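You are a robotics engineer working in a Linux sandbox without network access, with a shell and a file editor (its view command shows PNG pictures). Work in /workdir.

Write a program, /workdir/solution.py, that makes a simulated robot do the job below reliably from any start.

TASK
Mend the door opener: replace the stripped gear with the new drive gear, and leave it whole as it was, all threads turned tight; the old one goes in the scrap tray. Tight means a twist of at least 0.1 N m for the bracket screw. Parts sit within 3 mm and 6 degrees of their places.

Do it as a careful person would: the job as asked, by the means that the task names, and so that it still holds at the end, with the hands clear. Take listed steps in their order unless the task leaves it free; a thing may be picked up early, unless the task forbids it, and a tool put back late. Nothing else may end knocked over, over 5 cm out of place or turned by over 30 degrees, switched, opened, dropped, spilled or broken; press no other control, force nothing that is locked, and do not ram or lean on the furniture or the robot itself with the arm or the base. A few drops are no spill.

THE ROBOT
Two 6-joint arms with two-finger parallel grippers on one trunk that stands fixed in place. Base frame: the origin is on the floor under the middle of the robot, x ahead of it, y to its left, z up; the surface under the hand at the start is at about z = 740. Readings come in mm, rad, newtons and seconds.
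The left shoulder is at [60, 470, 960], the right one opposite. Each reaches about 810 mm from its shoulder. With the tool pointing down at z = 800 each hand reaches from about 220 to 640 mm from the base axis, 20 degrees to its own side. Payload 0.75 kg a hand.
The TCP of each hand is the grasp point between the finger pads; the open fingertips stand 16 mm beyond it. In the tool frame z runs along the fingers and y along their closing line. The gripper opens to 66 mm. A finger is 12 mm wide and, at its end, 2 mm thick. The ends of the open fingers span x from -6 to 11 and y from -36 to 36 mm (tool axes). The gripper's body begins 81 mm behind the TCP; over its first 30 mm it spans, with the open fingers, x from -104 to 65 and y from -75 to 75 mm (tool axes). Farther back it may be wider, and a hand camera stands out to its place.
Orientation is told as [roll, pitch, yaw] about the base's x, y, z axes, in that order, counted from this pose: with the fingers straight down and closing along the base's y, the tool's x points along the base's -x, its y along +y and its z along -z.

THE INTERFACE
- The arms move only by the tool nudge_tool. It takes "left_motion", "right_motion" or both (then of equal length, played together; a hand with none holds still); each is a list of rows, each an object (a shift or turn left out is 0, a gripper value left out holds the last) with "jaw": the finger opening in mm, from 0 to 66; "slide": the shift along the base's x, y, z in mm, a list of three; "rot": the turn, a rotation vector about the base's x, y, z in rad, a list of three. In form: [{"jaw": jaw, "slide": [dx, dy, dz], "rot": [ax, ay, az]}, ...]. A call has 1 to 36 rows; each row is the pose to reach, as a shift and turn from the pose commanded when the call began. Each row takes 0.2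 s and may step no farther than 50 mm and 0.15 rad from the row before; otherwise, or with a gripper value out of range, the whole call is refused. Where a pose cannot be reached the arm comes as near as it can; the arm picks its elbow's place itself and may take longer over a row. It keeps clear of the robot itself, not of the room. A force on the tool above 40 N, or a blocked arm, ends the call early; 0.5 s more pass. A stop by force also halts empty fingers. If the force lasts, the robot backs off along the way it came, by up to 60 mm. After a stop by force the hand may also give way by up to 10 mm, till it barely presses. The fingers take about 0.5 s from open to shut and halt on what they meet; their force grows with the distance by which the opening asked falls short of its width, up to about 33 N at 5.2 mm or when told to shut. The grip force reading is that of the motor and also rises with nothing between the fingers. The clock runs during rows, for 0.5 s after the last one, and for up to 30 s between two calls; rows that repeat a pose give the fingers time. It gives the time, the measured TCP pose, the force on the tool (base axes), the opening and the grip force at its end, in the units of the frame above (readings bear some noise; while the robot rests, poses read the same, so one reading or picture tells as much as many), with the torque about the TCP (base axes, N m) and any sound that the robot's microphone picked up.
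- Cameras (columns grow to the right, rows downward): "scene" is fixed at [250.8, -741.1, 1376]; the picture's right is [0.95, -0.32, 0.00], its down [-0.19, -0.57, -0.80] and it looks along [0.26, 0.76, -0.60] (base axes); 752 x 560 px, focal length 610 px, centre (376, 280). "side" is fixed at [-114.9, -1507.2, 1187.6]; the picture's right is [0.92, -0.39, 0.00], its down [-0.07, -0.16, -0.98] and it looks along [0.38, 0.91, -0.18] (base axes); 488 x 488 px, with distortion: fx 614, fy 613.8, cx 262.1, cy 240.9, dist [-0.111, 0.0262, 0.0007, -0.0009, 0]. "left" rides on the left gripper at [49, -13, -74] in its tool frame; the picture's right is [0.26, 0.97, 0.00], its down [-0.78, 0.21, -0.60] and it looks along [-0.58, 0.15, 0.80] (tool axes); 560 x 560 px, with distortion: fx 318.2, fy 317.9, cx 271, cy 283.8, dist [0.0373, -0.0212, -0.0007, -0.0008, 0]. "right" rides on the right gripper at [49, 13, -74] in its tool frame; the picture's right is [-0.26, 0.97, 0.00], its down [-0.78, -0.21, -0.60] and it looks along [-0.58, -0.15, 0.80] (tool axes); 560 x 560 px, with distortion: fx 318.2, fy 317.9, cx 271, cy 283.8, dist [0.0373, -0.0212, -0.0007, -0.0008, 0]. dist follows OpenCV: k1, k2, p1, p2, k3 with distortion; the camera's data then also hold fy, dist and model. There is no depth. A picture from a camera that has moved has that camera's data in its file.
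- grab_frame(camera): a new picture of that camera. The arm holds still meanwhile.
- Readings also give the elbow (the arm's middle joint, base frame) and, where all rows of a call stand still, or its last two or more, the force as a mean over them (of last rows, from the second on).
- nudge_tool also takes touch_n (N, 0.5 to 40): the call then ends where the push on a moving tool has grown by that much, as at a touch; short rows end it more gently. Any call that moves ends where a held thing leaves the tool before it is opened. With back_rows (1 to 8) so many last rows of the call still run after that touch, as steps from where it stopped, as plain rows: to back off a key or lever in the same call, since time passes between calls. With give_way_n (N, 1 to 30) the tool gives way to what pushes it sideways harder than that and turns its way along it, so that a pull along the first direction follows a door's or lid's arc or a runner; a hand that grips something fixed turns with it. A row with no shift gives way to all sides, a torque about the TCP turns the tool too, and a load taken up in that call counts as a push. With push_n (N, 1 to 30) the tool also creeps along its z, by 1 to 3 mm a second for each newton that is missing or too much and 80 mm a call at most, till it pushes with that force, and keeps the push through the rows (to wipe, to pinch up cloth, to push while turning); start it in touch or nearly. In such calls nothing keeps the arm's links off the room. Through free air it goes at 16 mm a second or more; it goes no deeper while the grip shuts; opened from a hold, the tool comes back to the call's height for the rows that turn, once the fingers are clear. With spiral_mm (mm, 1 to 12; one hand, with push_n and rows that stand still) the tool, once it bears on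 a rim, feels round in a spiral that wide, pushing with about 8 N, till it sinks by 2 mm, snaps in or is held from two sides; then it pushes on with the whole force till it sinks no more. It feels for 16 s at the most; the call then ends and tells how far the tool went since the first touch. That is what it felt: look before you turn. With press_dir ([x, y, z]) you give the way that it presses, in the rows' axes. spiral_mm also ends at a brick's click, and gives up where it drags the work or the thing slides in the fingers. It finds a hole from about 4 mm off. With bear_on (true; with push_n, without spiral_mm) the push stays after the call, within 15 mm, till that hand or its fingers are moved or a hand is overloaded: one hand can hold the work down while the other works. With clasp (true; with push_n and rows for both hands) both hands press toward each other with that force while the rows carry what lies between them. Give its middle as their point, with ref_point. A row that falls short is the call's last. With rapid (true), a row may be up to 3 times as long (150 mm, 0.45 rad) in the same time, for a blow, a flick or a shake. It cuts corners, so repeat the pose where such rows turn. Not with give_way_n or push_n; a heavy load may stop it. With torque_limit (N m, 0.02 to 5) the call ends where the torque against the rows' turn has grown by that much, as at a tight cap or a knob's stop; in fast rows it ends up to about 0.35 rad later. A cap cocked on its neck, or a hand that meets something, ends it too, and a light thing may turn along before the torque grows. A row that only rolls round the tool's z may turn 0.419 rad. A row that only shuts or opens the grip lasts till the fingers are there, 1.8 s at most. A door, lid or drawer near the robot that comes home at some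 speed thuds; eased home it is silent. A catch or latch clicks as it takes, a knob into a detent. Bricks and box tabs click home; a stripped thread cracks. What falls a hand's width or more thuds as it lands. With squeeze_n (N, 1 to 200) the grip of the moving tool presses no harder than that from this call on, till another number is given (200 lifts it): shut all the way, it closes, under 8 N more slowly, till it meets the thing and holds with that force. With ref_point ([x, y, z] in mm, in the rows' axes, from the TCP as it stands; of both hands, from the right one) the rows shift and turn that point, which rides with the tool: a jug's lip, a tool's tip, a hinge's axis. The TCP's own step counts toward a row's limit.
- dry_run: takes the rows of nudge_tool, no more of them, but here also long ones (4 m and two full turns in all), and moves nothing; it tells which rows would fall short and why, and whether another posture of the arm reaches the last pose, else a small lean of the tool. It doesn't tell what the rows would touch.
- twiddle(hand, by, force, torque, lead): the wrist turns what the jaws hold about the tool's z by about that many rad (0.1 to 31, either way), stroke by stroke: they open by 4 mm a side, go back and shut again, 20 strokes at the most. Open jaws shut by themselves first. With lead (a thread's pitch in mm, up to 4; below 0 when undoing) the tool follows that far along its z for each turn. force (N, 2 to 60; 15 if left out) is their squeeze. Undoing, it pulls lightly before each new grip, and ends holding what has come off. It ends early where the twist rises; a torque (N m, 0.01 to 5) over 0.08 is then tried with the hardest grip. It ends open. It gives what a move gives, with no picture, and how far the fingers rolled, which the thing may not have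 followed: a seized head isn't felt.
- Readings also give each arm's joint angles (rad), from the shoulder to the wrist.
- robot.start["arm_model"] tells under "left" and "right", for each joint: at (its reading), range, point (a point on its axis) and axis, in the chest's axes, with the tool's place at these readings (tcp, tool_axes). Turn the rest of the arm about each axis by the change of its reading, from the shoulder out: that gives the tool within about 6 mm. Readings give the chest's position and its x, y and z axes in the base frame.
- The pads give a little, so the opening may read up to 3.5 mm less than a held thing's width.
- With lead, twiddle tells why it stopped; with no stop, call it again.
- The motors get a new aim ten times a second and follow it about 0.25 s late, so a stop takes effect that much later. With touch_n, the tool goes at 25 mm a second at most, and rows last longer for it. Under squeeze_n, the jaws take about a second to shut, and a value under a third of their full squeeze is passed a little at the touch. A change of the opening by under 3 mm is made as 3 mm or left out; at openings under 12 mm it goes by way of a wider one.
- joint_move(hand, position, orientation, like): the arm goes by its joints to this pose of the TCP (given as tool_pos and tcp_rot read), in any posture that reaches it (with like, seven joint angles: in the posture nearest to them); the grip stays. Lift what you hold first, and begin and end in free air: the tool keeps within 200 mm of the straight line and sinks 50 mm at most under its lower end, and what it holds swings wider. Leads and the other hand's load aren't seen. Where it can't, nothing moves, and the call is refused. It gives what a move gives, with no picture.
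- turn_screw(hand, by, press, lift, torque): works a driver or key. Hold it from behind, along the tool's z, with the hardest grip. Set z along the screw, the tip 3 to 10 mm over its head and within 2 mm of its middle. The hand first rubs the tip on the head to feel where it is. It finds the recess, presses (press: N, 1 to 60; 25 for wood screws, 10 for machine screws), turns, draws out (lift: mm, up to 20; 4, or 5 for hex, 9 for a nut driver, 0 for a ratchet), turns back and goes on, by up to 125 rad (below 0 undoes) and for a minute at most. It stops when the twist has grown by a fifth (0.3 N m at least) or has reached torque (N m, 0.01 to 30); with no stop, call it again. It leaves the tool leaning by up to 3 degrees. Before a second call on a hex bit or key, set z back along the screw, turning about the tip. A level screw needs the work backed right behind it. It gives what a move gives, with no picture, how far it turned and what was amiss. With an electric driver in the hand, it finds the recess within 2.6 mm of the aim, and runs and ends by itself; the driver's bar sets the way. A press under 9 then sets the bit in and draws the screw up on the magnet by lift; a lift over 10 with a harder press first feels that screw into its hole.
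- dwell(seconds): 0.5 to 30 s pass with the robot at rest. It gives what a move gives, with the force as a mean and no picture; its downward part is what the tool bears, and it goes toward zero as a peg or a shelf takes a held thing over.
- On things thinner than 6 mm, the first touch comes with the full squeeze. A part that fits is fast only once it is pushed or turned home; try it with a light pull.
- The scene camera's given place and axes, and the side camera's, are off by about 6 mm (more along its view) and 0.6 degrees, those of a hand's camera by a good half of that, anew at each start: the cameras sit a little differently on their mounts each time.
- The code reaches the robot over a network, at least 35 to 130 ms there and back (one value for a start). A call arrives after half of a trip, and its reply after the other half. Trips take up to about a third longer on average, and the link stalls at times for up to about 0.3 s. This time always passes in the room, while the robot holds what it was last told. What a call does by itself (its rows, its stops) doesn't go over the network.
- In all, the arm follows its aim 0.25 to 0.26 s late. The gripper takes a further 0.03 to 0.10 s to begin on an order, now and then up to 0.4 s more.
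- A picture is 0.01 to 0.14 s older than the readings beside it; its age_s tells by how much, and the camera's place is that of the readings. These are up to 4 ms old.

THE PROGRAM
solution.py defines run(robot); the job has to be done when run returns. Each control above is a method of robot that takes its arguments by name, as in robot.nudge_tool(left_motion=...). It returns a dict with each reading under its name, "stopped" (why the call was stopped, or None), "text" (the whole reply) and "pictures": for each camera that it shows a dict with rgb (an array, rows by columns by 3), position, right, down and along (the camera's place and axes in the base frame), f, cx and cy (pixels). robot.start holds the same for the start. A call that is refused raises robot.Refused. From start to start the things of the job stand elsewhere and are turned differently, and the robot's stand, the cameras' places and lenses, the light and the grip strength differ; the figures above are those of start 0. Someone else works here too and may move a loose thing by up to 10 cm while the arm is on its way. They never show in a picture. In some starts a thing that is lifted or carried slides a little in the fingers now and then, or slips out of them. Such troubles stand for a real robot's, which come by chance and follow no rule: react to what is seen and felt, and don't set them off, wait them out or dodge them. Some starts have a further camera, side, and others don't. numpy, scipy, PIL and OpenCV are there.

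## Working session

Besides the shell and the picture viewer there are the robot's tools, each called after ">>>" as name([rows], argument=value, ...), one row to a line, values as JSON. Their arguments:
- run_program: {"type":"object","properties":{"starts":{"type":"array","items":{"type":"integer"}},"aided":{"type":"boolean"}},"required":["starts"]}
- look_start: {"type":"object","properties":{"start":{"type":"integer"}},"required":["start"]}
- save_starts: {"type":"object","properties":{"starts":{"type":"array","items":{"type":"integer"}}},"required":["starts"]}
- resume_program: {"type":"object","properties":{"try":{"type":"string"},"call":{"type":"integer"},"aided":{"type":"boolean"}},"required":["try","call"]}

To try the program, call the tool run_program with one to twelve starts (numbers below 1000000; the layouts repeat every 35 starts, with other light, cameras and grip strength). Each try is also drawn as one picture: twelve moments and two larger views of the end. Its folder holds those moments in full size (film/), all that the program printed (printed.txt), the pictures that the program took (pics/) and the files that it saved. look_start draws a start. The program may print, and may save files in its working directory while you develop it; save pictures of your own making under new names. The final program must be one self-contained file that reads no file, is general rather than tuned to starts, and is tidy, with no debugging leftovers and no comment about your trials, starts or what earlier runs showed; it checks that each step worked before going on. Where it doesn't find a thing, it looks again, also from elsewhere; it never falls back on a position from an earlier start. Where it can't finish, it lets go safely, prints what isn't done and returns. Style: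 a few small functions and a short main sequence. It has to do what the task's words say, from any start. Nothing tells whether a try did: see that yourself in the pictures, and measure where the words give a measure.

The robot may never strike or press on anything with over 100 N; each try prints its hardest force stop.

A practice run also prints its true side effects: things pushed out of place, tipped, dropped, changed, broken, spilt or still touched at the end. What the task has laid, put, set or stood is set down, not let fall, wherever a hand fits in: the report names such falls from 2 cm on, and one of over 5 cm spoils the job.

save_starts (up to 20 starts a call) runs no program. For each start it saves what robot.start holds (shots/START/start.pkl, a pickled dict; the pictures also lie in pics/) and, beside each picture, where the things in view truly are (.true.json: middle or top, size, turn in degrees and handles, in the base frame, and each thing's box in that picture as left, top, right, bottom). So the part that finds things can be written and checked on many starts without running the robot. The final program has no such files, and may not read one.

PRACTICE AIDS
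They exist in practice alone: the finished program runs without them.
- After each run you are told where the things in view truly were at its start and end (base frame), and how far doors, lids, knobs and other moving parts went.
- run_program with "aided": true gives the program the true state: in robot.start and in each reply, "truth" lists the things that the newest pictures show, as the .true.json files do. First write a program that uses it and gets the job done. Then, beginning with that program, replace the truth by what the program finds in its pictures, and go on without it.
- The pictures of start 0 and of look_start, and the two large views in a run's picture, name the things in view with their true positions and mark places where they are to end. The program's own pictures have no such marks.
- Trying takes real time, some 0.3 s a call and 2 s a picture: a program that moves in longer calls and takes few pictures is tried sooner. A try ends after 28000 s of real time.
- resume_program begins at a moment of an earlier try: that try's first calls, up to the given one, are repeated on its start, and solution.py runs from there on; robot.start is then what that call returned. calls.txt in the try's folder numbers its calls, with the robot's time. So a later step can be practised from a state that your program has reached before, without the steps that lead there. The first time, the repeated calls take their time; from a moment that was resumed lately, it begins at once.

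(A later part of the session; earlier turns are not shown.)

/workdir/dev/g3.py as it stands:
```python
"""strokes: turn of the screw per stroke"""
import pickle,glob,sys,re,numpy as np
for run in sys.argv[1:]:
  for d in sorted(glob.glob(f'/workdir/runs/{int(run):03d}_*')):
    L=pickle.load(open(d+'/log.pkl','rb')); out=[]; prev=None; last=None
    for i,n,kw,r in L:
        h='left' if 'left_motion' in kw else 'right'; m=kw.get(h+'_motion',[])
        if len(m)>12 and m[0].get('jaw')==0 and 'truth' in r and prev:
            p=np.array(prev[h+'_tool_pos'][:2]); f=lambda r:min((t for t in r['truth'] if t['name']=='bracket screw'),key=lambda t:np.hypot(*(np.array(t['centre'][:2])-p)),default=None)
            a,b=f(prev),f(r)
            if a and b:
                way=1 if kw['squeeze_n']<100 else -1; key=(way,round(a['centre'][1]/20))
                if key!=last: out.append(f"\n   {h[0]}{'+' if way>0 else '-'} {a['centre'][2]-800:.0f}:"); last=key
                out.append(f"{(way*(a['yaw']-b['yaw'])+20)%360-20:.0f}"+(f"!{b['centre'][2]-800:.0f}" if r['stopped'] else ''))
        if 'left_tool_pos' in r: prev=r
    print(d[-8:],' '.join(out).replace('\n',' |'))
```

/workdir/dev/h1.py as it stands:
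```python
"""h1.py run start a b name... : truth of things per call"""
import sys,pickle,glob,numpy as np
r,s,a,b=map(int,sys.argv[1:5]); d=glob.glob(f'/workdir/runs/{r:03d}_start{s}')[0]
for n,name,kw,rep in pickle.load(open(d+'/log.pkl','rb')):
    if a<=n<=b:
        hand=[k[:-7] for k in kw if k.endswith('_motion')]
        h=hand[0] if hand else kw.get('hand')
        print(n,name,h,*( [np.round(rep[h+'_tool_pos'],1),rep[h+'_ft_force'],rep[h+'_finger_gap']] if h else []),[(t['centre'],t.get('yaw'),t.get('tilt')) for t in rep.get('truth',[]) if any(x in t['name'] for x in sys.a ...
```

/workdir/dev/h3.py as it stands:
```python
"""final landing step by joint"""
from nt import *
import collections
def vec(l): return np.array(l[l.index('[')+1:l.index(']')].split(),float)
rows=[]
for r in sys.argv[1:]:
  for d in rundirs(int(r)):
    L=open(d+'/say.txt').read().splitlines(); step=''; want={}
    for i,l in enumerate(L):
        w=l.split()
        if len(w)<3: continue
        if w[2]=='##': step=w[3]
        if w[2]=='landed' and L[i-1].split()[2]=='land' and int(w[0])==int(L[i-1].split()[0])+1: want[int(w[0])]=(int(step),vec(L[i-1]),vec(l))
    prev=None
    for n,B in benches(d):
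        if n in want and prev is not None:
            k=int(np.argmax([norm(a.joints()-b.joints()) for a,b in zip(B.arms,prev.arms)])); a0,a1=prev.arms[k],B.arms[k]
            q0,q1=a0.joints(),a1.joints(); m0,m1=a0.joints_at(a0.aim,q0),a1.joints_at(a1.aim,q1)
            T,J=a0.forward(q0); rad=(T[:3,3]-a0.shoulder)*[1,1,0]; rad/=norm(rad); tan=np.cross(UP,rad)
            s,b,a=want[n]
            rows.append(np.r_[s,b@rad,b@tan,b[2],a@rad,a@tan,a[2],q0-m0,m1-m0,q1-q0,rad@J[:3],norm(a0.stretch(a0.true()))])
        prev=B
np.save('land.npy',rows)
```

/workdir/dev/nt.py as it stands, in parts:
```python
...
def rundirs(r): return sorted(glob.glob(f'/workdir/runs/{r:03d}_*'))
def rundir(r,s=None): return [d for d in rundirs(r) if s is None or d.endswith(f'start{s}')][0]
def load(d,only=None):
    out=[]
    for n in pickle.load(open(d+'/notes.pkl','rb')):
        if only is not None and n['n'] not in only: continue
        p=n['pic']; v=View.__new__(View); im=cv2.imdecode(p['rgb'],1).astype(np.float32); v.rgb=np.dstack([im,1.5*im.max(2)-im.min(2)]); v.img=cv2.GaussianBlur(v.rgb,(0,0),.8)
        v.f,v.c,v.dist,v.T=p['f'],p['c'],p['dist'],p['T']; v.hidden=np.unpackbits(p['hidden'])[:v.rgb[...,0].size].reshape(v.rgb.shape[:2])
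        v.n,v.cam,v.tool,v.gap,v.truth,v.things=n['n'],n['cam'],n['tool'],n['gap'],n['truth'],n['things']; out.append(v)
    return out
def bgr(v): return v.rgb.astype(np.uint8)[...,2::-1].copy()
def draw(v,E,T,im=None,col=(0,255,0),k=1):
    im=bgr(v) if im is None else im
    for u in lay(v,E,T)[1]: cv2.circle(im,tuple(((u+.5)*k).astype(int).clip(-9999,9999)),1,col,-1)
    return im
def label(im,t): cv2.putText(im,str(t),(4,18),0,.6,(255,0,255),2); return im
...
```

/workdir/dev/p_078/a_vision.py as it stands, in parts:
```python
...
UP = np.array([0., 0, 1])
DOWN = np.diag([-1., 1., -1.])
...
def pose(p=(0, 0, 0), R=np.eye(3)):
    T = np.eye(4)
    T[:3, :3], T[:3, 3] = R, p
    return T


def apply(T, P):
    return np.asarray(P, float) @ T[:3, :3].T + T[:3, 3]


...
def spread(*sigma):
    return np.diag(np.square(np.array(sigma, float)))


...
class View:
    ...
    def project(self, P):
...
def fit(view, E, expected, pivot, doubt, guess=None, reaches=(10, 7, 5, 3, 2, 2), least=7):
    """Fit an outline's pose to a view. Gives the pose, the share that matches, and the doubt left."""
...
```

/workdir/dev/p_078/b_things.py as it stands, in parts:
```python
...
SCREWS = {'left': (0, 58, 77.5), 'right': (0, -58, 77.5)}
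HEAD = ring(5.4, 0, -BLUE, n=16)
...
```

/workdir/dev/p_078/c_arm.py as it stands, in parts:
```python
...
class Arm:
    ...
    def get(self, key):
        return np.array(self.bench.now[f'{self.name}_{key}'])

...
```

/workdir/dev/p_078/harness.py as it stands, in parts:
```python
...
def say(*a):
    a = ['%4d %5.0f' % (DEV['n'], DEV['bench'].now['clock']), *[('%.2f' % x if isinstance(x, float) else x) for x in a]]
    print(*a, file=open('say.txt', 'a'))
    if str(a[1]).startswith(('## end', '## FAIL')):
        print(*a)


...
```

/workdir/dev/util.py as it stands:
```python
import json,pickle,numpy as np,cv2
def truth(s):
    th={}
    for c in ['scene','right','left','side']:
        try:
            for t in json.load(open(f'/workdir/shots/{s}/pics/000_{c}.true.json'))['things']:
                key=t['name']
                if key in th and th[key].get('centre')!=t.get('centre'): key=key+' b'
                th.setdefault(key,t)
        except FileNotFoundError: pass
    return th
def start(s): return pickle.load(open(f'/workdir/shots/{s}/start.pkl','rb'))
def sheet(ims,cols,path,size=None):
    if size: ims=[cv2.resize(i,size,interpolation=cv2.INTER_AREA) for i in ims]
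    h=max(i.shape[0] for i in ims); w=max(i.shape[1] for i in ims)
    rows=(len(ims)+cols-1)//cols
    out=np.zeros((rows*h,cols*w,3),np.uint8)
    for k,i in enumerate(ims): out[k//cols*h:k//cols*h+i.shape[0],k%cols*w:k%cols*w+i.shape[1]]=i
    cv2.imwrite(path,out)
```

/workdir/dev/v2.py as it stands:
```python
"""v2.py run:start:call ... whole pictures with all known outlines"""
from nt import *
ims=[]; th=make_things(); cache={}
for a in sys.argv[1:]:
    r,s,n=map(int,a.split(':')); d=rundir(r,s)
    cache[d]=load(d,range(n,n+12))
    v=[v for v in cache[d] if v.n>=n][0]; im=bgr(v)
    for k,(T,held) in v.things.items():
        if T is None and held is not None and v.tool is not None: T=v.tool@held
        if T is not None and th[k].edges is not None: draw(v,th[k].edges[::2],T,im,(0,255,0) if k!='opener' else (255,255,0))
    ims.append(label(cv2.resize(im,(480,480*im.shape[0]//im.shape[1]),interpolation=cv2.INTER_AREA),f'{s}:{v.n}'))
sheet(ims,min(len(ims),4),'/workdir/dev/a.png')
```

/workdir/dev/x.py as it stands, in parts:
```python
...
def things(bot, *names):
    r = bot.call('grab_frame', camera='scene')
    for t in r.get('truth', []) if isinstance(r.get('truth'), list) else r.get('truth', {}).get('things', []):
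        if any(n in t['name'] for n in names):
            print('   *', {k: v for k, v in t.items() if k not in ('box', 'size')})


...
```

View /workdir/dev/a.png

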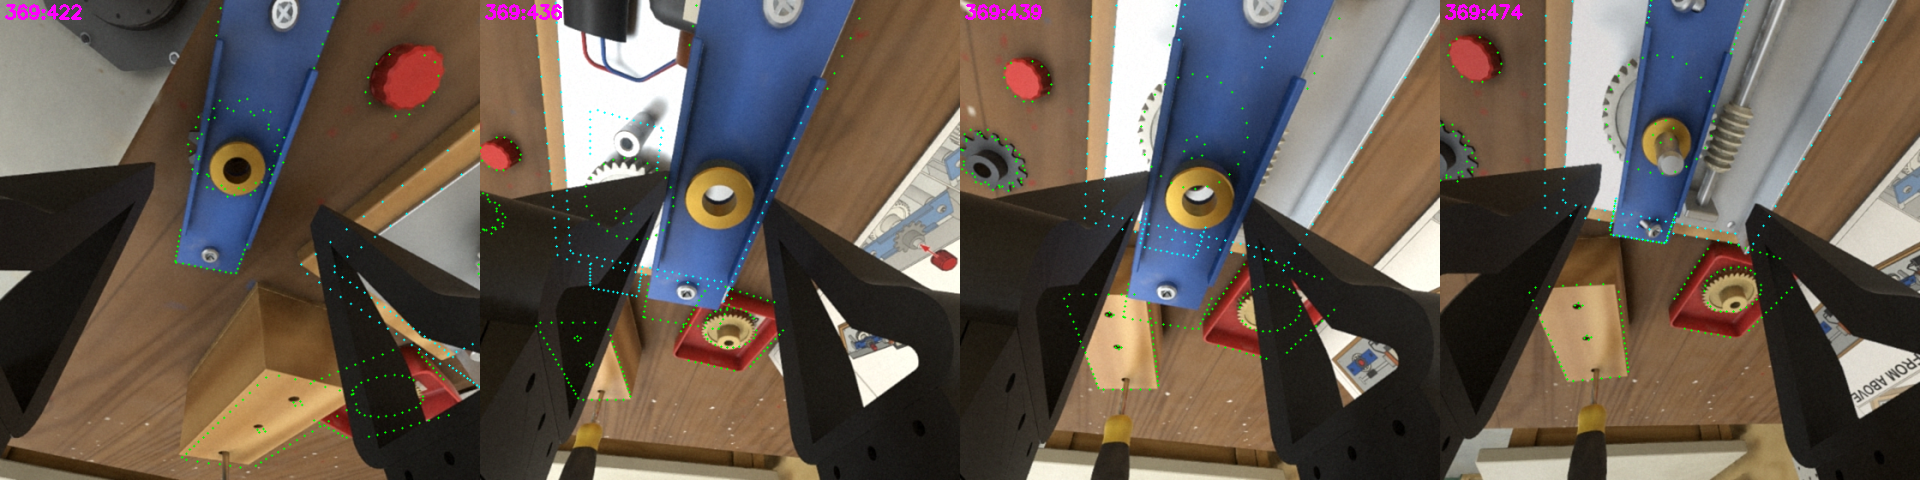

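```bash
cd /workdir/dev; cat g28.py; python3 g28.py 50 2>&1 | cut -c1-250 | tail -40; python3 h1.py 80 362 54 60 sprocket | cut -c1-200; python3 h1.py 80 370 432 441 bracket | cut -c1-220; python3 v2.py 80:362:62 80:362:75 80:362:92 80:370:445 80:370:455 80:370:470 80:370:480 80:370:534
```

```text
import sys,glob,re
seen=set()
for d in sorted(glob.glob('/workdir/runs/0[4-9]*_*')+glob.glob('/workdir/runs/1*_*')):
    try: L=open(d+'/say.txt').read().splitlines()
    except: continue
    if len(sys.argv)>1 and int(d.split('/')[-1][:3])<int(sys.argv[1]): continue
    step=None; pin=None
    for i,l in enumerate(L):
        w=l.split()
        if len(w)<4: continue
        if w[2]=='##': step=w[3]
        if w[2]=='pinched': pin=w
        if 'DROPPED' in l: break
        if w[2]=='STOPPED' and 'left the tool' in l and step not in('3','4','9','10'):
            st=[x for x in L[i:i+25] if '*' in x][:3]
            print(d.split('/')[-1],'step',step,pin and pin[3],'dt',pin and int(w[1])-int(pin[1]),l[l.index('['):],'|',L[-1].split('##')[-1][:14],'|',' '.join(' '.join(x.split()[3:]) for x in st)[:150])
050_start10 step 11 bracket dt 228 [393.9   68.31 831.37] 0.0 |  FAILED in 14 | bracket screw [400.0, 68.0, 811.0] -120.00 0 bracket screw [400.0, -48.0, 811.0] -156.00 0 bracket screw [400.0, 68.0, 811.0] -120.00 0
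050_start11 step 11 bracket dt 218 [466.77 -44.8  832.29] 0.0 |  FAILED in 16 | bracket screw [450.0, -32.0, 811.0] -144.00 0 bracket screw [450.0, -148.0, 811.0] -102.00 0 bracket screw [450.0, -32.0, 811.0] -144.00 0
050_start15 step 11 bracket dt 221 [406.07 121.1  832.68] 0.0 |  FAILED in 14 | bracket screw [400.0, 118.0, 811.0] -115.00 0 bracket screw [400.0, 2.0, 811.0] -141.00 0 bracket screw [400.0, 118.0, 811.0] -115.00 0
050_start3 step 11 bracket dt 230 [448.98 114.43 831.75] 0.0 |  FAILED in 14 | bracket screw [450.0, 118.0, 811.0] -117.00 0 bracket screw [450.0, 2.0, 811.0] -139.00 0 bracket screw [450.0, 118.0, 811.0] -117.00 0
052_start3 step 2 sprocket dt 4 [441.61  52.93 901.05] 0.0 |  FAILED in 2 | chain sprocket [448.0, 63.0, 854.0] -94.00 28
052_start7 step 5 bracket dt 4 [460.9  -38.61 888.02] 0.0 |  FAILED in 5 | bearing bracket [450.0, -40.0, 831.0] -90.00 7 bracket screw [450.0, 18.0, 817.0] 174.00 0 bracket screw [450.0, -98.0, 831.0] -75.00 7
053_start3 step 2 sprocket dt 5 [443.44  53.9  872.99] 0.0 |  FAILED in 4 | chain sprocket [450.0, 60.0, 833.0] -83.00 0 chain sprocket [450.0, 60.0, 833.0] -83.00 0 chain sprocket [329.0, 169.0, 778.0] -86.00 0
053_start7 step 14 sprocket dt 9 [404.39 -25.34 905.8 ] 0.0 |  end 17 cpu 58 | chain sprocket [397.0, -27.0, 767.0] -95.00 0 chain sprocket [397.0, -27.0, 767.0] -95.00 0
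054_start3 step end None dt None [432.53   4.15 832.3 ] 0.0 |  292   572 EXP | 
054_start3 step end None dt None [449.08 -10.06 834.04] 0.0 |  292   572 EXP | 
054_start3 step end None dt None [433.32   4.31 832.17] 0.0 |  292   572 EXP | 
056_start3 step end None dt None [431.72   2.53 832.17] 0.0 |  326   663 EXP | 
056_start3 step end None dt None [435.31   6.17 832.25] 0.0 |  326   663 EXP | 
057_start16 step 2 sprocket dt 14 [328.92  88.72 903.69] 0.0 |  FAILED in 2 | chain sprocket [25.0, 124.0, 148.0] -46.00 0
057_start4 step 14 sprocket dt 2 [396.77 456.2  779.8 ] 0.0 |  end 17 cpu 41 | chain sprocket [398.0, 456.0, 748.0] -43.00 0 chain sprocket [398.0, 456.0, 748.0] -43.00 0 chain sprocket [351.0, 59.0, 879.0] -93.00 1
059_start28 step 5 bracket dt 17 [457.84 -49.51 897.26] 0.0 |  FAILED in 9 | bearing bracket [289.0, -64.0, 746.0] -18.00 180 bracket screw [75.0, -76.0, 144.0] 117.00 78 bracket screw [312.0, -198.0, 749.0] -97.00 180
059_start31 step 2 sprocket dt 17 [271.81 161.41 796.15] 0.0 |  end 17 cpu 34 | chain sprocket [277.0, 165.0, 748.0] -91.00 0 chain sprocket [277.0, 165.0, 748.0] -91.00 0
062_start20 step end None dt None [460.87   8.81 841.7 ] 0.0 | 1650  2761 ST  | 
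062_start20 step end None dt None [462.54  10.9  838.14] 0.0 | 1650  2761 ST  | 
062_start20 step end None dt None [448.62  15.79 832.01] 0.0 | 1650  2761 ST  | 
063_start20 step end None dt None [464.1   15.16 846.96] 0.0 |  716  1295 ST  | bracket screw [450.0, 18.0, 812.0] 33.00 0 bracket screw [450.0, -98.0, 811.0] -85.00 0 bracket screw [450.0, 18.0, 812.0] 33.00 0
067_start11 step 2 sprocket dt 10 [463.3  -97.01 894.73] 0.0 |  FAILED in 2 | chain sprocket [444.0, -138.0, 827.0] 83.00 167
068_start111 step 5 bracket dt 5 [384.43   9.08 842.84] 11.9 |  end 17 cpu 40 | bearing bracket [400.0, 10.0, 818.0] -89.00 0 bracket screw [400.0, 68.0, 817.0] -59.00 0 bracket screw [400.0, -48.0, 817.0] -79.00 0
068_start111 step 14 sprocket dt 4 [369.02 283.77 794.13] 0.0 |  end 17 cpu 40 | chain sprocket [385.0, 288.0, 748.0] -67.00 0 chain sprocket [385.0, 288.0, 748.0] -67.00 0
070_start109 step 2 shaft dt 4 [349.41  55.1  882.37] 0.0 |  end 14 cpu 34 | shaft cap [350.0, 60.0, 851.0] -89.00 0 shaft cap [350.0, 60.0, 851.0] -89.00 0 shaft cap [350.0, 60.0, 875.0] -91.00 1
070_start137 step 8 sprocket dt 258 [442.95   0.8  836.55] 0.0 |  FAILED in 9 | bracket screw [450.0, 118.0, 817.0] -79.00 0 bracket screw [450.0, 2.0, 812.0] 141.00 0 bracket screw [450.0, 118.0, 817.0] -79.00 0
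071_start109 step 5 shaft dt 3 [349.52  55.5  881.72] 0.0 |  end 6 cpu 20. | shaft cap [350.0, 60.0, 851.0] -89.00 0 shaft cap [350.0, 60.0, 851.0] -89.00 0 shaft cap [350.0, 60.0, 851.0] -88.00 0
071_start109 step 5 shaft dt 4 [348.68  56.01 881.22] 0.0 |  end 6 cpu 20. | shaft cap [350.0, 60.0, 851.0] -88.00 0 shaft cap [350.0, 60.0, 851.0] -88.00 0 shaft cap [350.0, 60.0, 851.0] -90.00 0
071_start109 step 5 shaft dt 6 [349.94  54.99 885.12] 0.0 |  end 6 cpu 20. | shaft cap [350.0, 60.0, 851.0] -90.00 0 shaft cap [350.0, 60.0, 851.0] -90.00 0 shaft cap [350.0, 60.0, 851.0] -92.00 0
071_start109 step 5 shaft dt 5 [350.03  54.35 886.44] 0.0 |  end 6 cpu 20. | shaft cap [350.0, 60.0, 851.0] -92.00 0 shaft cap [350.0, 60.0, 851.0] -92.00 0 shaft cap [350.0, 60.0, 851.0] -89.00 0
071_start109 step 5 shaft dt 3 [349.26  55.73 881.55] 0.0 |  end 6 cpu 20. | shaft cap [350.0, 60.0, 851.0] -89.00 0 shaft cap [350.0, 60.0, 851.0] -89.00 0 shaft cap [351.0, 60.0, 870.0] -91.00 11
071_start128 step 2 shaft dt 6 [336.5  -23.91 887.25] 0.0 |  end 6 cpu 16. | shaft cap [350.0, -40.0, 851.0] -86.00 0 shaft cap [350.0, -40.0, 851.0] -86.00 0 shaft cap [349.0, -41.0, 878.0] -86.00 0
072_start107 step 8 bracket dt 15 [318.06  -2.64 864.13] 0.0 |  end 17 cpu 36 | bearing bracket [305.0, -14.0, 763.0] -62.00 8 bracket screw [279.0, 36.0, 749.0] -32.00 21 bracket screw [333.0, -65.0, 764.0] -75.00 8
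072_start148 step 5 bracket dt 8 [463.45  58.42 863.94] 11.6 |  end 17 cpu 37 | bearing bracket [450.0, 60.0, 818.0] -89.00 0 bracket screw [447.0, 119.0, 817.0] -42.00 32 bracket screw [450.0, 2.0, 817.0] -87.00 0
072_start154 step 8 bracket dt 15 [306.36 -13.37 892.07] 0.0 |  FAILED in 8 | bearing bracket [339.0, -8.0, 755.0] -73.00 27 bracket screw [320.0, 46.0, 749.0] -81.00 35 bracket screw [375.0, -52.0, 747.0] 98.00 99
079_start353 step 6 stripped dt 4 [442.71  54.9  824.39] 11.5 |  end 17 cpu 34 | stripped gear [450.0, 60.0, 789.0] -87.00 0 stripped gear [450.0, 60.0, 789.0] -87.00 0
080_start362 step 2 sprocket dt 12 [340.9  173.95 903.29] 0.0 |  FAILED in 2 | chain sprocket [351.0, 157.0, 774.0] 21.00 130
080_start370 step 8 bracket dt 16 [ 496.18 -119.04  905.32] 0.0 |  FAILED in 9 | bearing bracket [397.0, -114.0, 769.0] -123.00 163 bracket screw [298.0, -152.0, 744.0] 149.00 78 bracket screw [384.0, -177.0, 744.0] -79.00 78
54 nudge_tool left [346.9  55.9 880.6] [1.4, -0.7, -5.9] 22.0 [([349.0, 62.0, 864.0], -90.0, 1)]  
55 nudge_tool left [347.4  55.7 890.8] [0.6, -1.7, -4.2] 22.0 [([349.0, 62.0, 874.0], -90.0, 1)]  
56 nudge_tool left [347.5  56.  901.7] [0.1, -0.6, -5.4] 22.0 [([350.0, 62.0, 885.0], -90.0, 1)]  
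57 nudge_tool left [337.2 170.5 904.2] [-0.3, 0.0, -0.9] 0.0 [([351.0, 157.0, 774.0], 21.0, 130)]  stopped in row 6 (left hand): the held thing left the tool; 
58 joint_move left [336.3 171.3 904.3] [-2.6, 2.6, -2.0] 0.0 [([351.0, 157.0, 774.0], 21.0, 130)]  
59 nudge_tool left [336.2 172.2 929.7] [0.1, -1.0, -3.9] 0.0 [([351.0, 157.0, 774.0], 21.0, 130)]  
60 nudge_tool left [336.6 171.8 930.9] [1.9, -2.4, -3.0] 63.8 [([351.0, 157.0, 774.0], 21.0, 130)]  
432 nudge_tool right [295.8  26.7 781.4] [4.1, 8.3, -6.1] 39.8 [([297.0, 23.0, 773.0], -116.0, 1), ([323.0, 75.0, 764.0], 157.0, 1), ([272.0, -29.0, 766.0], -173.0, 1)]  
433 nudge_tool right [295.   25.6 787.9] [0.5, 3.4, -6.9] 39.8 [([297.0, 22.0, 779.0], -115.0, 1), ([322.0, 74.0, 770.0], 157.0, 1), ([272.0, -31.0, 773.0], -173.0, 1)]  
434 nudge_tool right [295.6  27.2 795.8] [3.6, 8.3, -5.5] 39.8 [([297.0, 23.0, 787.0], -115.0, 1), ([323.0, 75.0, 778.0], 157.0, 1), ([272.0, -29.0, 780.0], -173.0, 1)]  
435 nudge_tool right [295.1  25.7 801.3] [2.3, 3.5, -6.6] 39.8 [([296.0, 22.0, 792.0], -115.0, 1), ([322.0, 74.0, 784.0], 157.0, 1), ([272.0, -31.0, 786.0], -173.0, 1)]  
436 nudge_tool right [295.8  27.3 803. ] [4.7, 13.0, -5.9] 39.8 [([297.0, 23.0, 794.0], -115.0, 1), ([323.0, 76.0, 786.0], 157.0, 1), ([272.0, -29.0, 787.0], -173.0, 1)]  
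437 nudge_tool right [295.5  26.  891.6] [0.1, 3.2, -6.2] 39.8 [([297.0, 22.0, 883.0], -115.0, 1), ([323.0, 74.0, 874.0], 157.0, 1), ([272.0, -30.0, 876.0], -173.0, 1)]  
438 nudge_tool right [ 497.9 -103.8  905.9] [-2.3, -1.8, -1.3] 0.0 [([397.0, -114.0, 769.0], -123.0, 163), ([298.0, -152.0, 744.0], 149.0, 78), ([384.0, -177.0, 744.0], -79.0, 78)] thud stopped in row 12 (right hand): th
439 joint_move right [ 498.  -103.6  903.8] [8.9, 7.4, 0.1] 0.0 [([397.0, -114.0, 769.0], -123.0, 163), ([298.0, -152.0, 744.0], 149.0, 78), ([384.0, -177.0, 744.0], -79.0, 78)]  
440 nudge_tool right [ 497.8 -103.6  927.6] [-6.5, -6.2, -0.5] 0.0 [([397.0, -114.0, 769.0], -123.0, 163), ([298.0, -152.0, 744.0], 149.0, 78), ([384.0, -177.0, 744.0], -79.0, 78)]  
441 nudge_tool right [ 497.8 -103.5  927.5] [6.9, 4.9, 1.4] 64.3 [([397.0, -114.0, 769.0], -123.0, 163), ([298.0, -152.0, 744.0], 149.0, 78), ([384.0, -177.0, 744.0], -79.0, 78)]  Traceback (most recent call last):
  File "/workdir/dev/v2.py", line 7, in <module>
    v=[v for v in cache[d] if v.n>=n][0]; im=bgr(v)
      ~~~~~~~~~~~~~~~~~~~~~~~~~~~~~~~^^^
IndexError: list index out of range
```

View /workdir/dev/a.png

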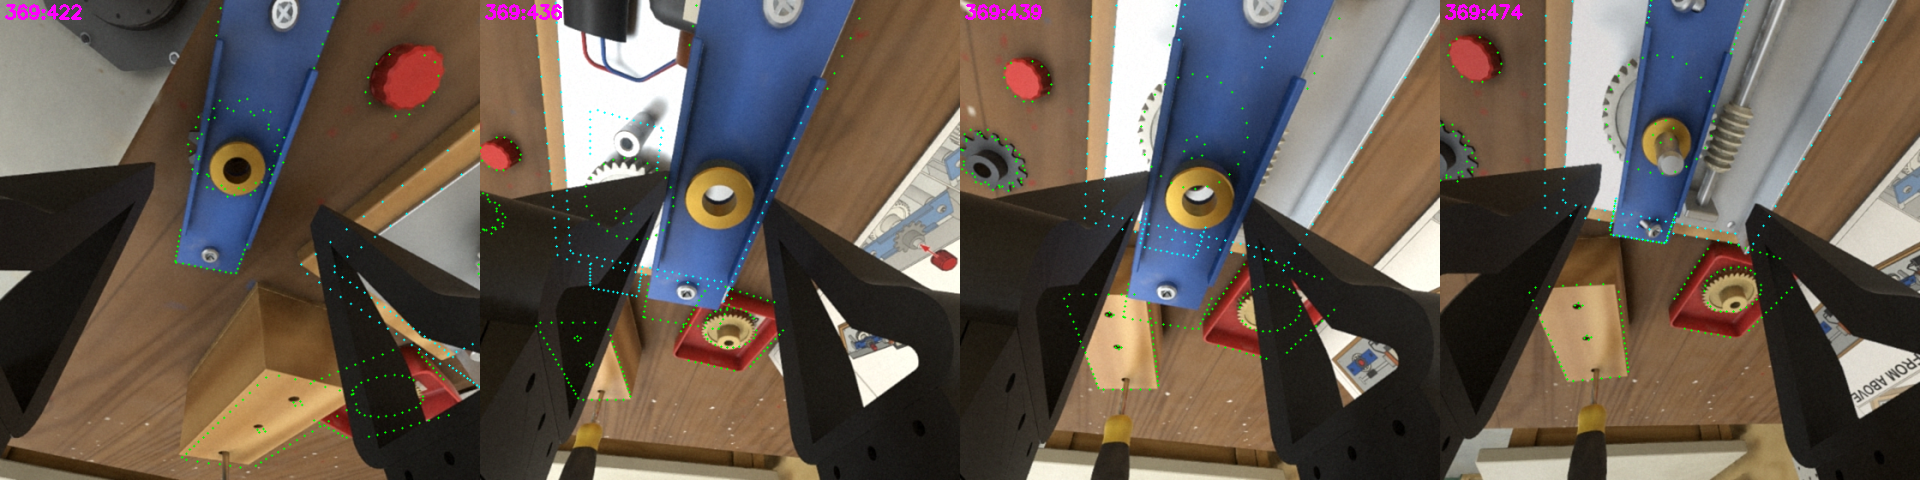

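```bash
cd /workdir/dev; cat > h5.py <<'E'
"""slides of held parts"""
from nt import *
import collections
names={'cap':'shaft cap','sprocket':'chain sprocket','bracket':'bearing bracket','old':'stripped gear','new':'new drive gear','driver':'cross screwdriver'}
count=collections.Counter()
for r in sys.argv[1:]:
  for d in rundirs(int(r)):
    log={n:rep for n,_,_,rep in pickle.load(open(d+'/log.pkl','rb'))}
    prev=None
    for n,s in sorted(pickle.load(open(d+'/states.pkl','rb')).items()):
        st=pickle.loads(zlib.decompress(s))[2]; loads=st[2]
        k=0 if loads[0] else 1
        if not loads[k] or n not in log: prev=None; continue
        h=('left','right')[k]; rep=log[n]
        t=[t for t in rep.get('truth',[]) if t['name']==names[loads[k][0]]]
        if not t or h+'_tool_pos' not in rep: continue
        R=Rotation.from_euler('xyz',rep[h+'_tcp_rot']).as_matrix()@DOWN
        p=R.T@(np.array(t[0]['centre'])-rep[h+'_tool_pos'])
        if prev is None: count[loads[k][0]]+=1
        elif abs(p[2]-prev[2])>(3.5 if loads[k][0]!='driver' else 6) and not (p[2]<prev[2]): print(d[-12:],n,loads[k][0],(p-prev).round(),'gap',rep[h+'_finger_gap'],'z',rep[h+'_tool_pos'][2],'tilt',t[0].get('tilt'))
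        prev=p
print(count)
E
python3 h5.py 68 72 79 80
```

```text
068_start110 55 sprocket [-1. -0. 12.] gap 22.0 z 858.0 tilt 0
068_start111 313 bracket [-1. -0. 16.] gap 11.9 z 844.9 tilt 0
068_start111 889 sprocket [ 1.  3. 30.] gap 0.0 z 795.1 tilt 0
068_start130 116 sprocket [ 1. -1.  4.] gap 22.1 z 996.4 tilt 1
068_start130 391 old [-5.  1.  7.] gap 28.0 z 1028.6 tilt 2
068_start130 397 old [0. 1. 6.] gap 28.0 z 812.5 tilt 3
072_start107 428 bracket [ 8.  0. 92.] gap 0.0 z 863.6 tilt 8
072_start109 78 sprocket [2. 4. 5.] gap 22.4 z 904.0 tilt 1
072_start120 691 driver [ 3. -3.  7.] gap 22.6 z 984.3 tilt 88
072_start128 65 sprocket [ 2. -3.  5.] gap 22.3 z 997.9 tilt 2
072_start128 905 cap [ 0. -0.  4.] gap 22.3 z 867.6 tilt 1
072_start143 735 driver [ 5. -6.  8.] gap 22.4 z 1025.6 tilt 85
072_start148 297 bracket [ 5.  1. 40.] gap 11.6 z 866.4 tilt 0
072_start154 439 bracket [ -4.  23. 129.] gap 0.0 z 892.3 tilt 27
079_start353 355 old [ 8. -1. 17.] gap 11.5 z 827.0 tilt 0
079_start356 61 sprocket [1. 2. 6.] gap 22.1 z 903.9 tilt 2
079_start356 794 sprocket [-1.  5.  4.] gap 22.2 z 902.8 tilt 1
079_start361 726 driver [ 7. -1.  7.] gap 22.5 z 983.1 tilt 87
079_start361 758 driver [ 5. -4.  6.] gap 22.3 z 986.4 tilt 87
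080_start362 57 sprocket [-20.  -5. 114.] gap 0.0 z 904.2 tilt 130
080_start365 711 driver [ 3. -3.  8.] gap 22.4 z 984.2 tilt 87
080_start369 391 new [ 1. -1.  4.] gap 28.1 z 907.2 tilt 2
080_start369 429 bracket [ 2.  0. 10.] gap 40.3 z 778.7 tilt 1
080_start370 438 bracket [  9. 105. 127.] gap 0.0 z 905.9 tilt 163
080_start372 354 new [0. 0. 6.] gap 28.0 z 796.2 tilt 0
Counter({'bracket': 95, 'sprocket': 87, 'cap': 86, 'new': 49, 'old': 46, 'driver': 40})
```

```bash
cd /workdir/dev; grep "locate\|find" /workdir/runs/080_start362/say.txt | sed -n '8,16p' | cut -c1-100;  python3 v2.py 80:362:63 80:362:72 80:362:92 80:362:114 80:370:445 80:370:465 80:370:470 80:370:525
```

```text
  19    31 find scrap tray [ 499.65 -142.77  736.49] 0.75
  19    31 find new gear None 0.00
  19    31 find new gear [509.89 221.49 740.42] 1.00
  24    47   locate left [ 0.95 -0.36 -0.04] [-0.11  0.07  0.2 ] 0.92 [0.25 0.29 0.24]
  35    65   locate left [-0.4   0.38 -0.91] [0.04 0.06 0.01] 0.14 [1.66 2.37 2.47]
  41    74   locate left [ -6.23  21.2  -19.33] [3.25 1.23 0.65] 0.07 [1.64 1.39 2.5 ]
  47    86   locate left [ 0.21  0.45 -0.07] [0.01 0.03 0.02] 0.92 [0.19 0.23 0.2 ]
  63   110   locate left [-0.01 -0.35 -0.12] [-0.03  0.02 -0.02] 0.89 [0.19 0.24 0.21]
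  65   112   locate left [ 0.02 -0.08 -0.07] [ 0.01  0.   -0.01] 0.88 [0.18 0.22 0.2 ]
```

View /workdir/dev/a.png

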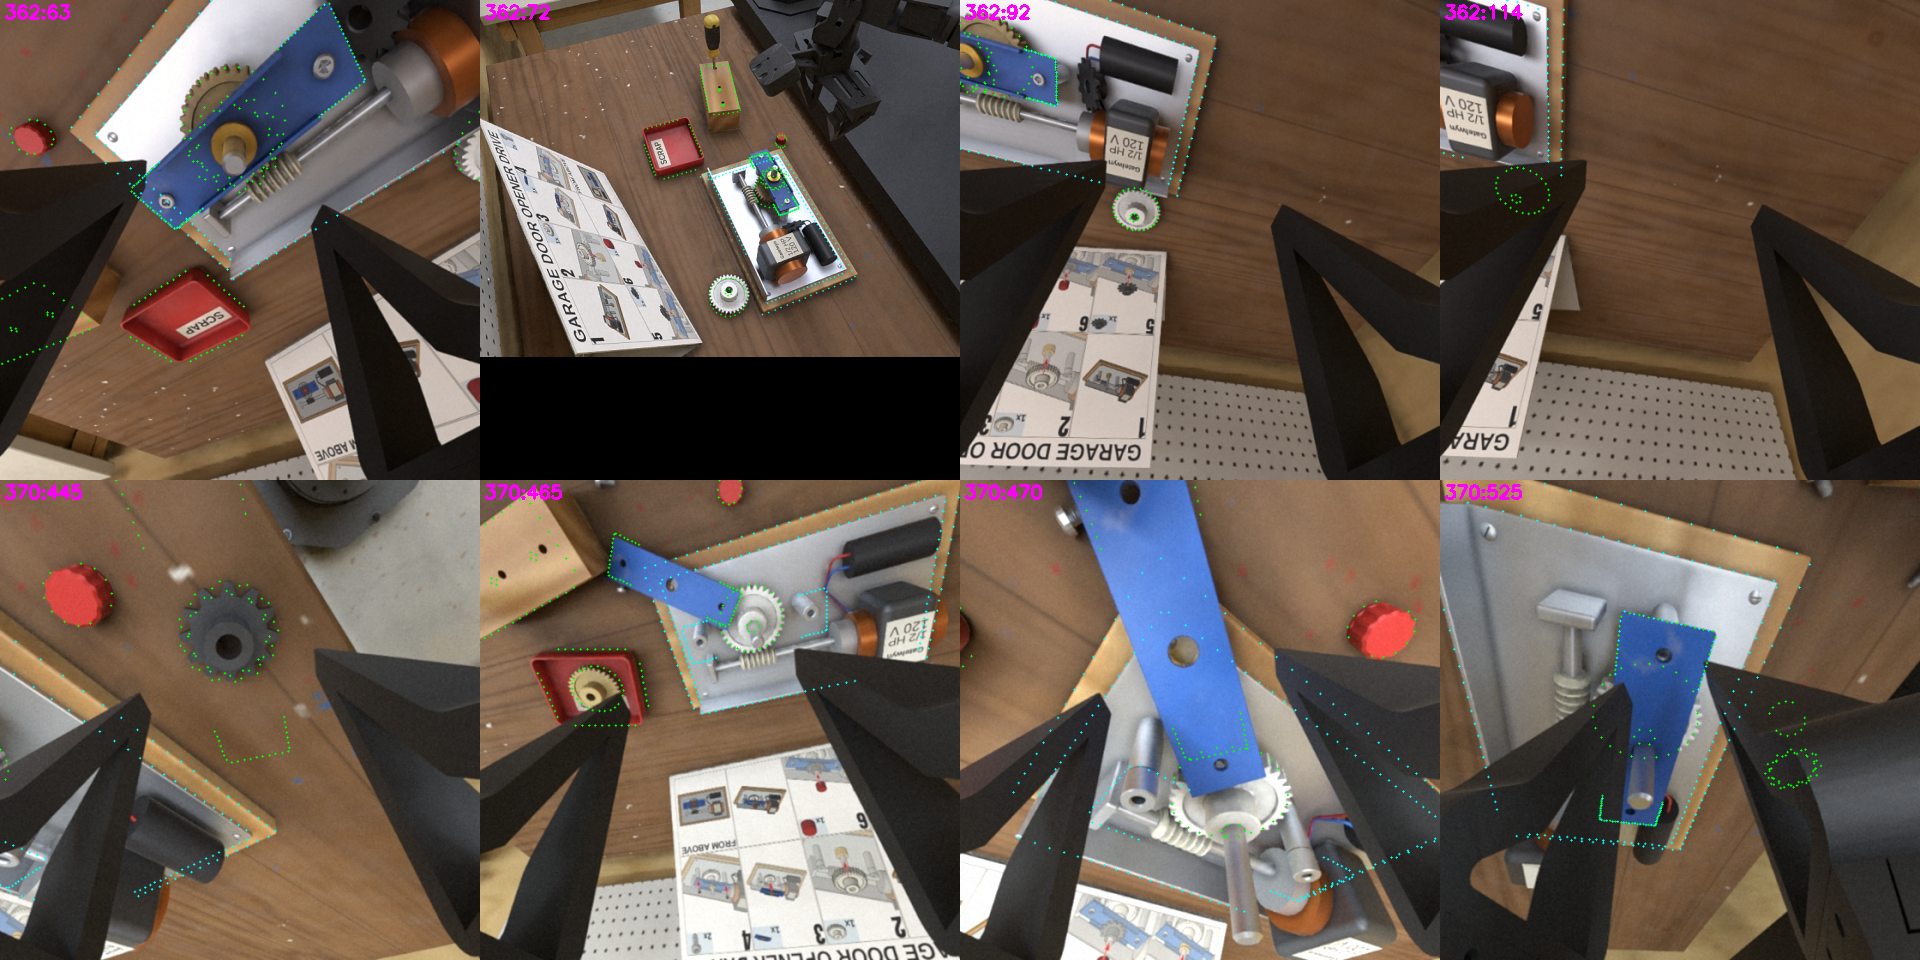

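```bash
cd /workdir/dev; cp -r p p_080; sed -i 's/norm(a0.stretch(a0.true()))\])/norm(a0.stretch(a0.true())),a0.sag,tan@J[:3]])/' h3.py; python3 h3.py 72 79 80; cat > h4.py <<'E'
import numpy as np
np.set_printoptions(precision=3,suppress=True,linewidth=200)
R=np.load('land.npy')
for steps in ((7,8,14,15),(13,),(3,4,9,10),(11,12)):
    X=R[np.isin(R[:,0],steps)]
    off=X[:,7:13]-X[:,32:38]; Jr=X[:,25:31]; Jt=X[:,38:44]
    for name,A,y in (('rad',np.c_[(off*Jr)[:,[1,2,4]],X[:,17]*Jr[:,4],X[:,1]],X[:,4]),('tan',np.c_[(off*Jt)[:,[0,3]],X[:,16]*Jt[:,3],X[:,2]],X[:,5])):
        c=np.linalg.lstsq(A,y,rcond=None)[0]; print(steps,len(X),name,c,'res %.2f'%np.sqrt(np.mean((y-A@c)**2)),'rms %.2f'%np.sqrt(np.mean(y**2)))
E
python3 h4.py
cat > h6.py <<'E'
"""locate quality at in-hand views"""
import sys,glob,re,numpy as np,collections
S=collections.defaultdict(list)
for r in sys.argv[1:]:
  for d in sorted(glob.glob(f'/workdir/runs/{int(r):03d}_*')):
    L=open(d+'/say.txt').read().splitlines(); step=''
    for i,l in enumerate(L):
        w=l.split()
        if len(w)<4: continue
        if w[2]=='##': step=w[3]
        if w[2]=='in' and 'locate' in L[i-1] and step in('7','8','14','15'):
            v=[np.array(x.split(),float) for x in re.findall(r'\[([^\]]*)\]',L[i-1])]; g=float(re.findall(r'\] ([\d.]+) \[',L[i-1])[0]); h=float(re.findall(r'\] ([\d.]+) at',l)[0])
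            S[step].append(np.r_[g,v[2],h])
np.set_printoptions(precision=2,suppress=True)
for k,v in S.items(): print(k,len(v)); print(np.percentile(v,[3,10,50,90,97],axis=0).T)
E
python3 h6.py 72 79 80
```

```text
(7, 8, 14, 15) 129 rad [ 0.211 -0.316 -0.845  0.122  0.16 ] res 0.84 rms 1.19
(7, 8, 14, 15) 129 tan [ 0.083 -0.423  0.412  0.844] res 0.38 rms 0.45
(13,) 29 rad [ 7.165  0.061 -0.608 -0.124 -0.467] res 1.04 rms 1.20
(13,) 29 tan [-0.197 -0.782 -0.237 -0.045] res 0.45 rms 0.70
(3, 4, 9, 10) 1245 rad [-0.192 -0.38  -0.727  0.517  1.026] res 0.72 rms 1.04
(3, 4, 9, 10) 1245 tan [-0.111 -0.298  0.038  0.608] res 0.34 rms 0.41
(11, 12) 86 rad [ 4.88  -0.293 -0.802  0.364  0.815] res 1.02 rms 1.42
(11, 12) 86 tan [ 0.133 -0.391  0.261  0.938] res 0.55 rms 0.82
7 35
[[0.01 0.66 0.88 1.   1.  ]
 [0.34 0.36 0.44 0.67 1.09]
 [0.35 0.37 0.45 1.67 1.75]
 [0.27 0.28 0.35 0.82 1.48]
 [0.76 0.81 0.97 1.   1.  ]]
8 32
[[0.66 0.74 1.   1.   1.  ]
 [0.37 0.38 0.46 0.55 0.58]
 [0.32 0.44 0.81 1.1  1.26]
 [0.24 0.25 0.26 0.29 0.29]
 [0.79 0.86 0.94 0.95 0.96]]
14 29
[[0.62 0.66 0.82 0.92 0.94]
 [0.22 0.23 0.27 0.37 0.43]
 [0.21 0.22 0.24 0.3  0.32]
 [0.21 0.21 0.23 0.32 0.38]
 [0.77 0.8  0.86 0.9  0.93]]
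15 37
[[0.61 0.66 0.86 0.96 0.97]
 [0.21 0.22 0.25 0.34 0.55]
 [0.22 0.22 0.24 0.28 1.06]
 [0.21 0.21 0.22 0.34 0.92]
 [0.08 0.47 1.   1.   1.  ]]
```

```bash
cd /workdir/dev; cat > h7.py <<'E'
import sys,glob,re,numpy as np
for r in sys.argv[1:]:
  for d in sorted(glob.glob(f'/workdir/runs/{int(r):03d}_*')):
    L=open(d+'/say.txt').read().splitlines(); step=''; out=[]
    for l in L:
        w=l.split()
        if len(w)<4: continue
        if w[2]=='##': step=w[3]
        if w[2]=='choose' and step in '2 5 8 14'.split():
            v=[np.array(x.split(),float) for x in re.findall(r'\[([^\]]*)\]',l)]
            if step=='2' and not out: o=v[0]; out.append(f'{o[0]:.0f},{o[1]:.0f}')
            if step in '25': out.append(f"{step}:{w[4][0]} c{float(w[6]):.0f} t{float(w[8]):.0f} ({v[-1][0]-o[0]:.0f},{v[-1][1]-o[1]:.0f})")
    print(d[-3:],int(d.split('start')[1])%35,*out)
E
python3 h7.py 79 80
```

```text
350 0 459,-47 2:r c10 t4 (-153,67) 5:r c13 t4 (-153,67)
351 1 456,-100 2:r c0 t0 (-150,96) 5:r c3 t0 (-151,98)
352 2 449,57 2:l c3 t0 (-143,-85) 5:l c5 t0 (-143,-84)
353 3 445,56 2:l c3 t0 (-175,-12) 5:l c4 t0 (-175,-12)
354 4 352,61 2:l c0 t0 (-58,331) 5:l c3 t0 (-57,331)
355 5 402,-35 2:r c0 t0 (-120,-125) 5:r c4 t0 (-120,-124)
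356 6 404,-1 2:l c11 t4 (-134,93) 5:l c16 t4 (-133,91)
357 7 437,-40 2:r c7 t4 (-155,72) 5:r c6 t0 (-152,72)
358 8 439,70 2:l c0 t0 (-157,-38) 5:l c2 t0 (-157,-38)
359 9 406,-54 2:r c1 t0 (-136,110)
360 10 401,8 2:l c8 t4 (-131,120) 5:l c12 t4 (-131,119)
361 11 441,-78 2:r c0 t0 (-135,110) 5:r c3 t0 (-137,110)
362 12 351,60 2:l c0 t0 (-33,272)
363 13 343,47 2:l c0 t0 (-1,321) 5:l c1 t0 (0,323)
364 14 453,49 2:l c8 t4 (-147,-65) 5:l c11 t4 (-146,-67)
365 15 399,59 2:l c0 t0 (-129,-111) 5:l c3 t0 (-128,-111)
366 16 391,10 2:l c6 t0 (-121,-74) 5:l c8 t0 (-119,-74) 5:l c4 t0 (-119,-74) 5:l c4 t0 (-119,-74)
367 17 401,58 2:l c0 t0 (-131,-110) 5:l c2 t0 (-131,-109)
368 18 392,5 2:l c7 t4 (-122,171) 2:l c7 t4 (-122,171) 5:l c16 t0 (-131,166)
369 19 436,46 2:l c3 t0 (-154,-74) 5:l c4 t0 (-154,-74)
370 20 447,-54 2:r c4 t0 (-153,62) 5:r c5 t0 (-154,63)
371 21 386,3 2:l c4 t0 (-20,281) 5:l c5 t0 (-21,282)
372 22 455,-151 2:r c0 t0 (-29,-165) 5:r c4 t0 (-30,-167)
373 23 346,-34 2:r c0 t0 (-64,-366) 5:r c1 t0 (-63,-366)
```

```bash
cd /workdir/dev; grep -B22 -A12 "MISSED a screw" /workdir/runs/080_start371/say.txt | grep -v route | cut -c1-130 | grep -v "land"; grep -B18 -A3 "MISSED a screw" /workdir/runs/079_start350/say.txt | grep -v "route\|land" | cut -c1-130; python3 g3.py 80 | cut -c1-150 | head -30
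```

```text
 299   486   stroke [ 0.04 -0.36  0.31] [0.89 0.31 0.29] [-1.5 -2.6 11.3] 9.8
 304   491   locate right [-0.63  0.88 -0.27] [0.03 0.05 0.19] 0.75 [0.27 0.12 0.25]
 304   491   head [-0.14  0.33  6.25] 1.00 True
 304   491    * bracket screw [399.0, 68.0, 817.0] -102.00 6
 304   491    * bracket screw [400.0, -48.0, 817.0] -86.00 0
 307   495   locate right [-0.25 -0.56  0.01] [-0.11 -0.   -0.23] 0.52 [0.23 0.21 0.37]
 307   495   head [-0.03 -0.01  6.97] 0.37 True
 307   495    * bracket screw [399.0, 68.0, 817.0] -102.00 6
 307   495    * bracket screw [400.0, -48.0, 817.0] -86.00 0
 310   497   locate right [-0.12  0.36  0.09] [ 0.04 -0.01 -0.01] 0.59 [0.26 0.19 0.42]
 310   497   head [-0.08 -0.34  5.38] 1.00 True
 310   497    * bracket screw [399.0, 68.0, 817.0] -102.00 6
 310   497    * bracket screw [400.0, -48.0, 817.0] -86.00 0
 313   500   locate right [ 0.22  0.4  -0.05] [ 0.1  -0.05  0.21] 0.55 [0.25 0.13 0.27]
 313   500   head [-0.23 -0.29  5.71] 0.32 True
 313   500    * bracket screw [399.0, 68.0, 817.0] -102.00 6
 313   500    * bracket screw [400.0, -48.0, 817.0] -86.00 0
 313   500 MISSED a screw is not in its hole
 316   506   locate right [ 2.03 -0.13  0.2 ] [-0.06 -0.5  -0.09] 0.78 [1.08 0.68 0.51]
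 321   513   locate right [-1.15  0.32 -0.25] [ 0.06  0.3  -0.15] 0.79 [0.53 0.26 0.37]
 326   517   locate right [-0.97 -0.11 -0.45] [0.02 0.31 0.04] 0.81 [0.48 0.15 0.22]
 326   517   head [-0.17  0.31  5.8 ] 0.94 True
 326   517    * bracket screw [399.0, 68.0, 817.0] -102.00 6
 326   517    * bracket screw [400.0, -48.0, 817.0] -86.00 0
 329   521   locate right [-0.17 -0.71  0.18] [-0.18 -0.07 -0.27] 0.53 [0.28 0.24 0.37]
 329   521   head [-0.09  0.08  6.29] 0.37 True
 329   521    * bracket screw [399.0, 68.0, 817.0] -102.00 6
 329   521    * bracket screw [400.0, -48.0, 817.0] -86.00 0
 507   823   stroke [ 0.06  1.66 -0.72] [ 1.13  0.43 -0.57] [-5.8 -5.5 11.6] 9.9
 512   830   locate right [-0.43  0.29 -0.08] [-0.11  0.04  0.28] 0.84 [0.24 0.15 0.17]
 512   830   head [-0.06 -0.22  1.91] 1.00 True
 512   830    * bracket screw [450.0, 18.0, 817.0] -83.00 0
 512   830    * bracket screw [450.0, -98.0, 814.0] 147.00 0
 515   834   locate right [ 1.58 -0.09  0.62] [ 0.08 -0.16 -0.2 ] 0.82 [0.2  0.2  0.31]
 515   834   head [ 0.13 -0.69  3.26] 0.37 True
 515   834    * bracket screw [450.0, 18.0, 817.0] -83.00 0
 515   834    * bracket screw [450.0, -98.0, 814.0] 147.00 0
 518   836   locate right [0.11 0.44 0.26] [ 0.07 -0.    0.04] 0.93 [0.18 0.17 0.29]
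 518   836   head [ 0.52 -0.02  4.91] 1.00 True
 518   836    * bracket screw [450.0, 18.0, 817.0] -83.00 0
 518   836    * bracket screw [450.0, -98.0, 814.0] 147.00 0
 521   839   locate right [-1.27 -0.01 -0.65] [-0.1   0.23  0.21] 0.65 [0.23 0.13 0.17]
 521   839   head [ 0.74 -0.09  4.36] 0.31 True
 521   839    * bracket screw [450.0, 18.0, 817.0] -83.00 0
 521   839    * bracket screw [450.0, -98.0, 814.0] 147.00 0
 521   839 MISSED a screw is not in its hole
 524   845   locate right [ 3.21 -0.26  1.19] [ 0.28 -0.34 -0.31] 0.86 [0.93 0.64 0.49]
start362 
start363  |   l- 11: 305 324 318 317  |   l+ 14: 60 39 54 38  |   r- 11: 323 321 316 319  |   r+ 15: 61 45 42 37 278 268 269 298 299 297 304 152 3 0!1
start364  |   l- 11: 314 321 314 318  |   l+ 14: 57 43 46 41  |   r- 11: 91!11 326 316 310 321  |   r+ 15: 56 43 49 37 277 301 301 282 314 277 296 119
start365  |   l- 11: 318 317 317 315  |   l+ 14: 67 48 39 54  |   l- 11: 318 315 321 319  |   l+ 15: 52 51 59 37 302 311 306 278 285 306 304 46!11  | 
start366  |   l- 11: 305 317 311 317  |   l+ 14: 55 55 49 55  |   r- 11: 320 322 316 318  |   r+ 15: 56 43 54 39 300 306 312 283 315 313 317 21 0  |  
start367  |   l- 11: 310 319 316 318  |   l+ 14: 56 41 46 44  |   r- 11: 321 319 314 317  |   r+ 15: 54 42 50 40 311 276 314 309 300 320 311 25 -6!11 
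start368  |   l- 11: 307 317 314 317  |   l+ 14: 56 44 46 47  |   r- 11: 321 320 317 317  |   r+ 15: 58 41 51 39 296 291 303 292 309 317 308 54!11  | 
start369  |   l- 11: 314 323 313 321  |   l+ 15: 60 59 33 40  |   r- 11: 322 318 306 322  |   r+ 15: 57 49 46 49
start370  |   l- 11: 0 266 316 320 306  |   l+ 14: 38 57 87 36  |   r- 11: 312 321 312 319  |   r+ 14: 59 40 82 55
start371  |   l- 11: 309 323 321 315  |   l+ 15: 61 36 53 38  |   r- 11: 311 317 316 318  |   r+ 14: 48 44 46 41 41 52 44 42 42 46 43 59 319 295 300 3
start372  |   r- 11: 319 320 320 314  |   r+ 15: 67 42 42 36  |   r- 11: 309 320 319 315  |   r+ 14: 69 38 46 41 304 306 297 298 317 310 314 23!11  | 
start373  |   l- 11: 309 321 322 319  |   l+ 15: 45 60 49 39  |   r- 11: 314 317 313 317  |   r+ 14: 63 52 70 45 309 304 320 312 302 297 297 25  |   l
```

```bash
cd /workdir/dev; cat > h8.py <<'E'
from nt import *
ims=[]
for a in sys.argv[1:]:
    r,s,n,name=a.split(':'); v=[v for v in load(rundir(int(r),int(s)),range(int(n),int(n)+12)) if v.n>=int(n)][0]
    p=apply(v.things['opener'][0],SCREWS[name]); T=pose(p+UP*3)
    T,good,doubt=fit(v,HEAD,T,T[:3,3],spread(1,1,4,.01,.01,.01),reaches=(8,5,3,2,2)); print(a,T[:3,3]-p,good)
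    c=v.project(T[:3,3]); k=4
    im=cv2.resize(bgr(v),None,fx=k,fy=k,interpolation=cv2.INTER_CUBIC); im=draw(v,HEAD,T,im,k=k)
    ims.append(label(cv2.getRectSubPix(im,(300,300),tuple(map(float,c*k))),a+' %.2f'%good))
sheet(ims,min(len(ims),6),'/workdir/dev/a.png')
E
python3 h8.py 80:371:304:right 80:371:307:right 80:371:313:right 79:350:512:right 79:350:515:right 79:350:521:right
```

```text
80:371:304:right [-0.14  0.33  6.25] 1.0
80:371:307:right [-0.38 -0.66  6.03] 1.0
80:371:313:right [0.1  0.24 6.7 ] 1.0
79:350:512:right [-0.06 -0.22  1.91] 1.0
79:350:515:right [0.45 0.02 4.54] 1.0
79:350:521:right [ 0.24 -0.19  2.83] 1.0
```

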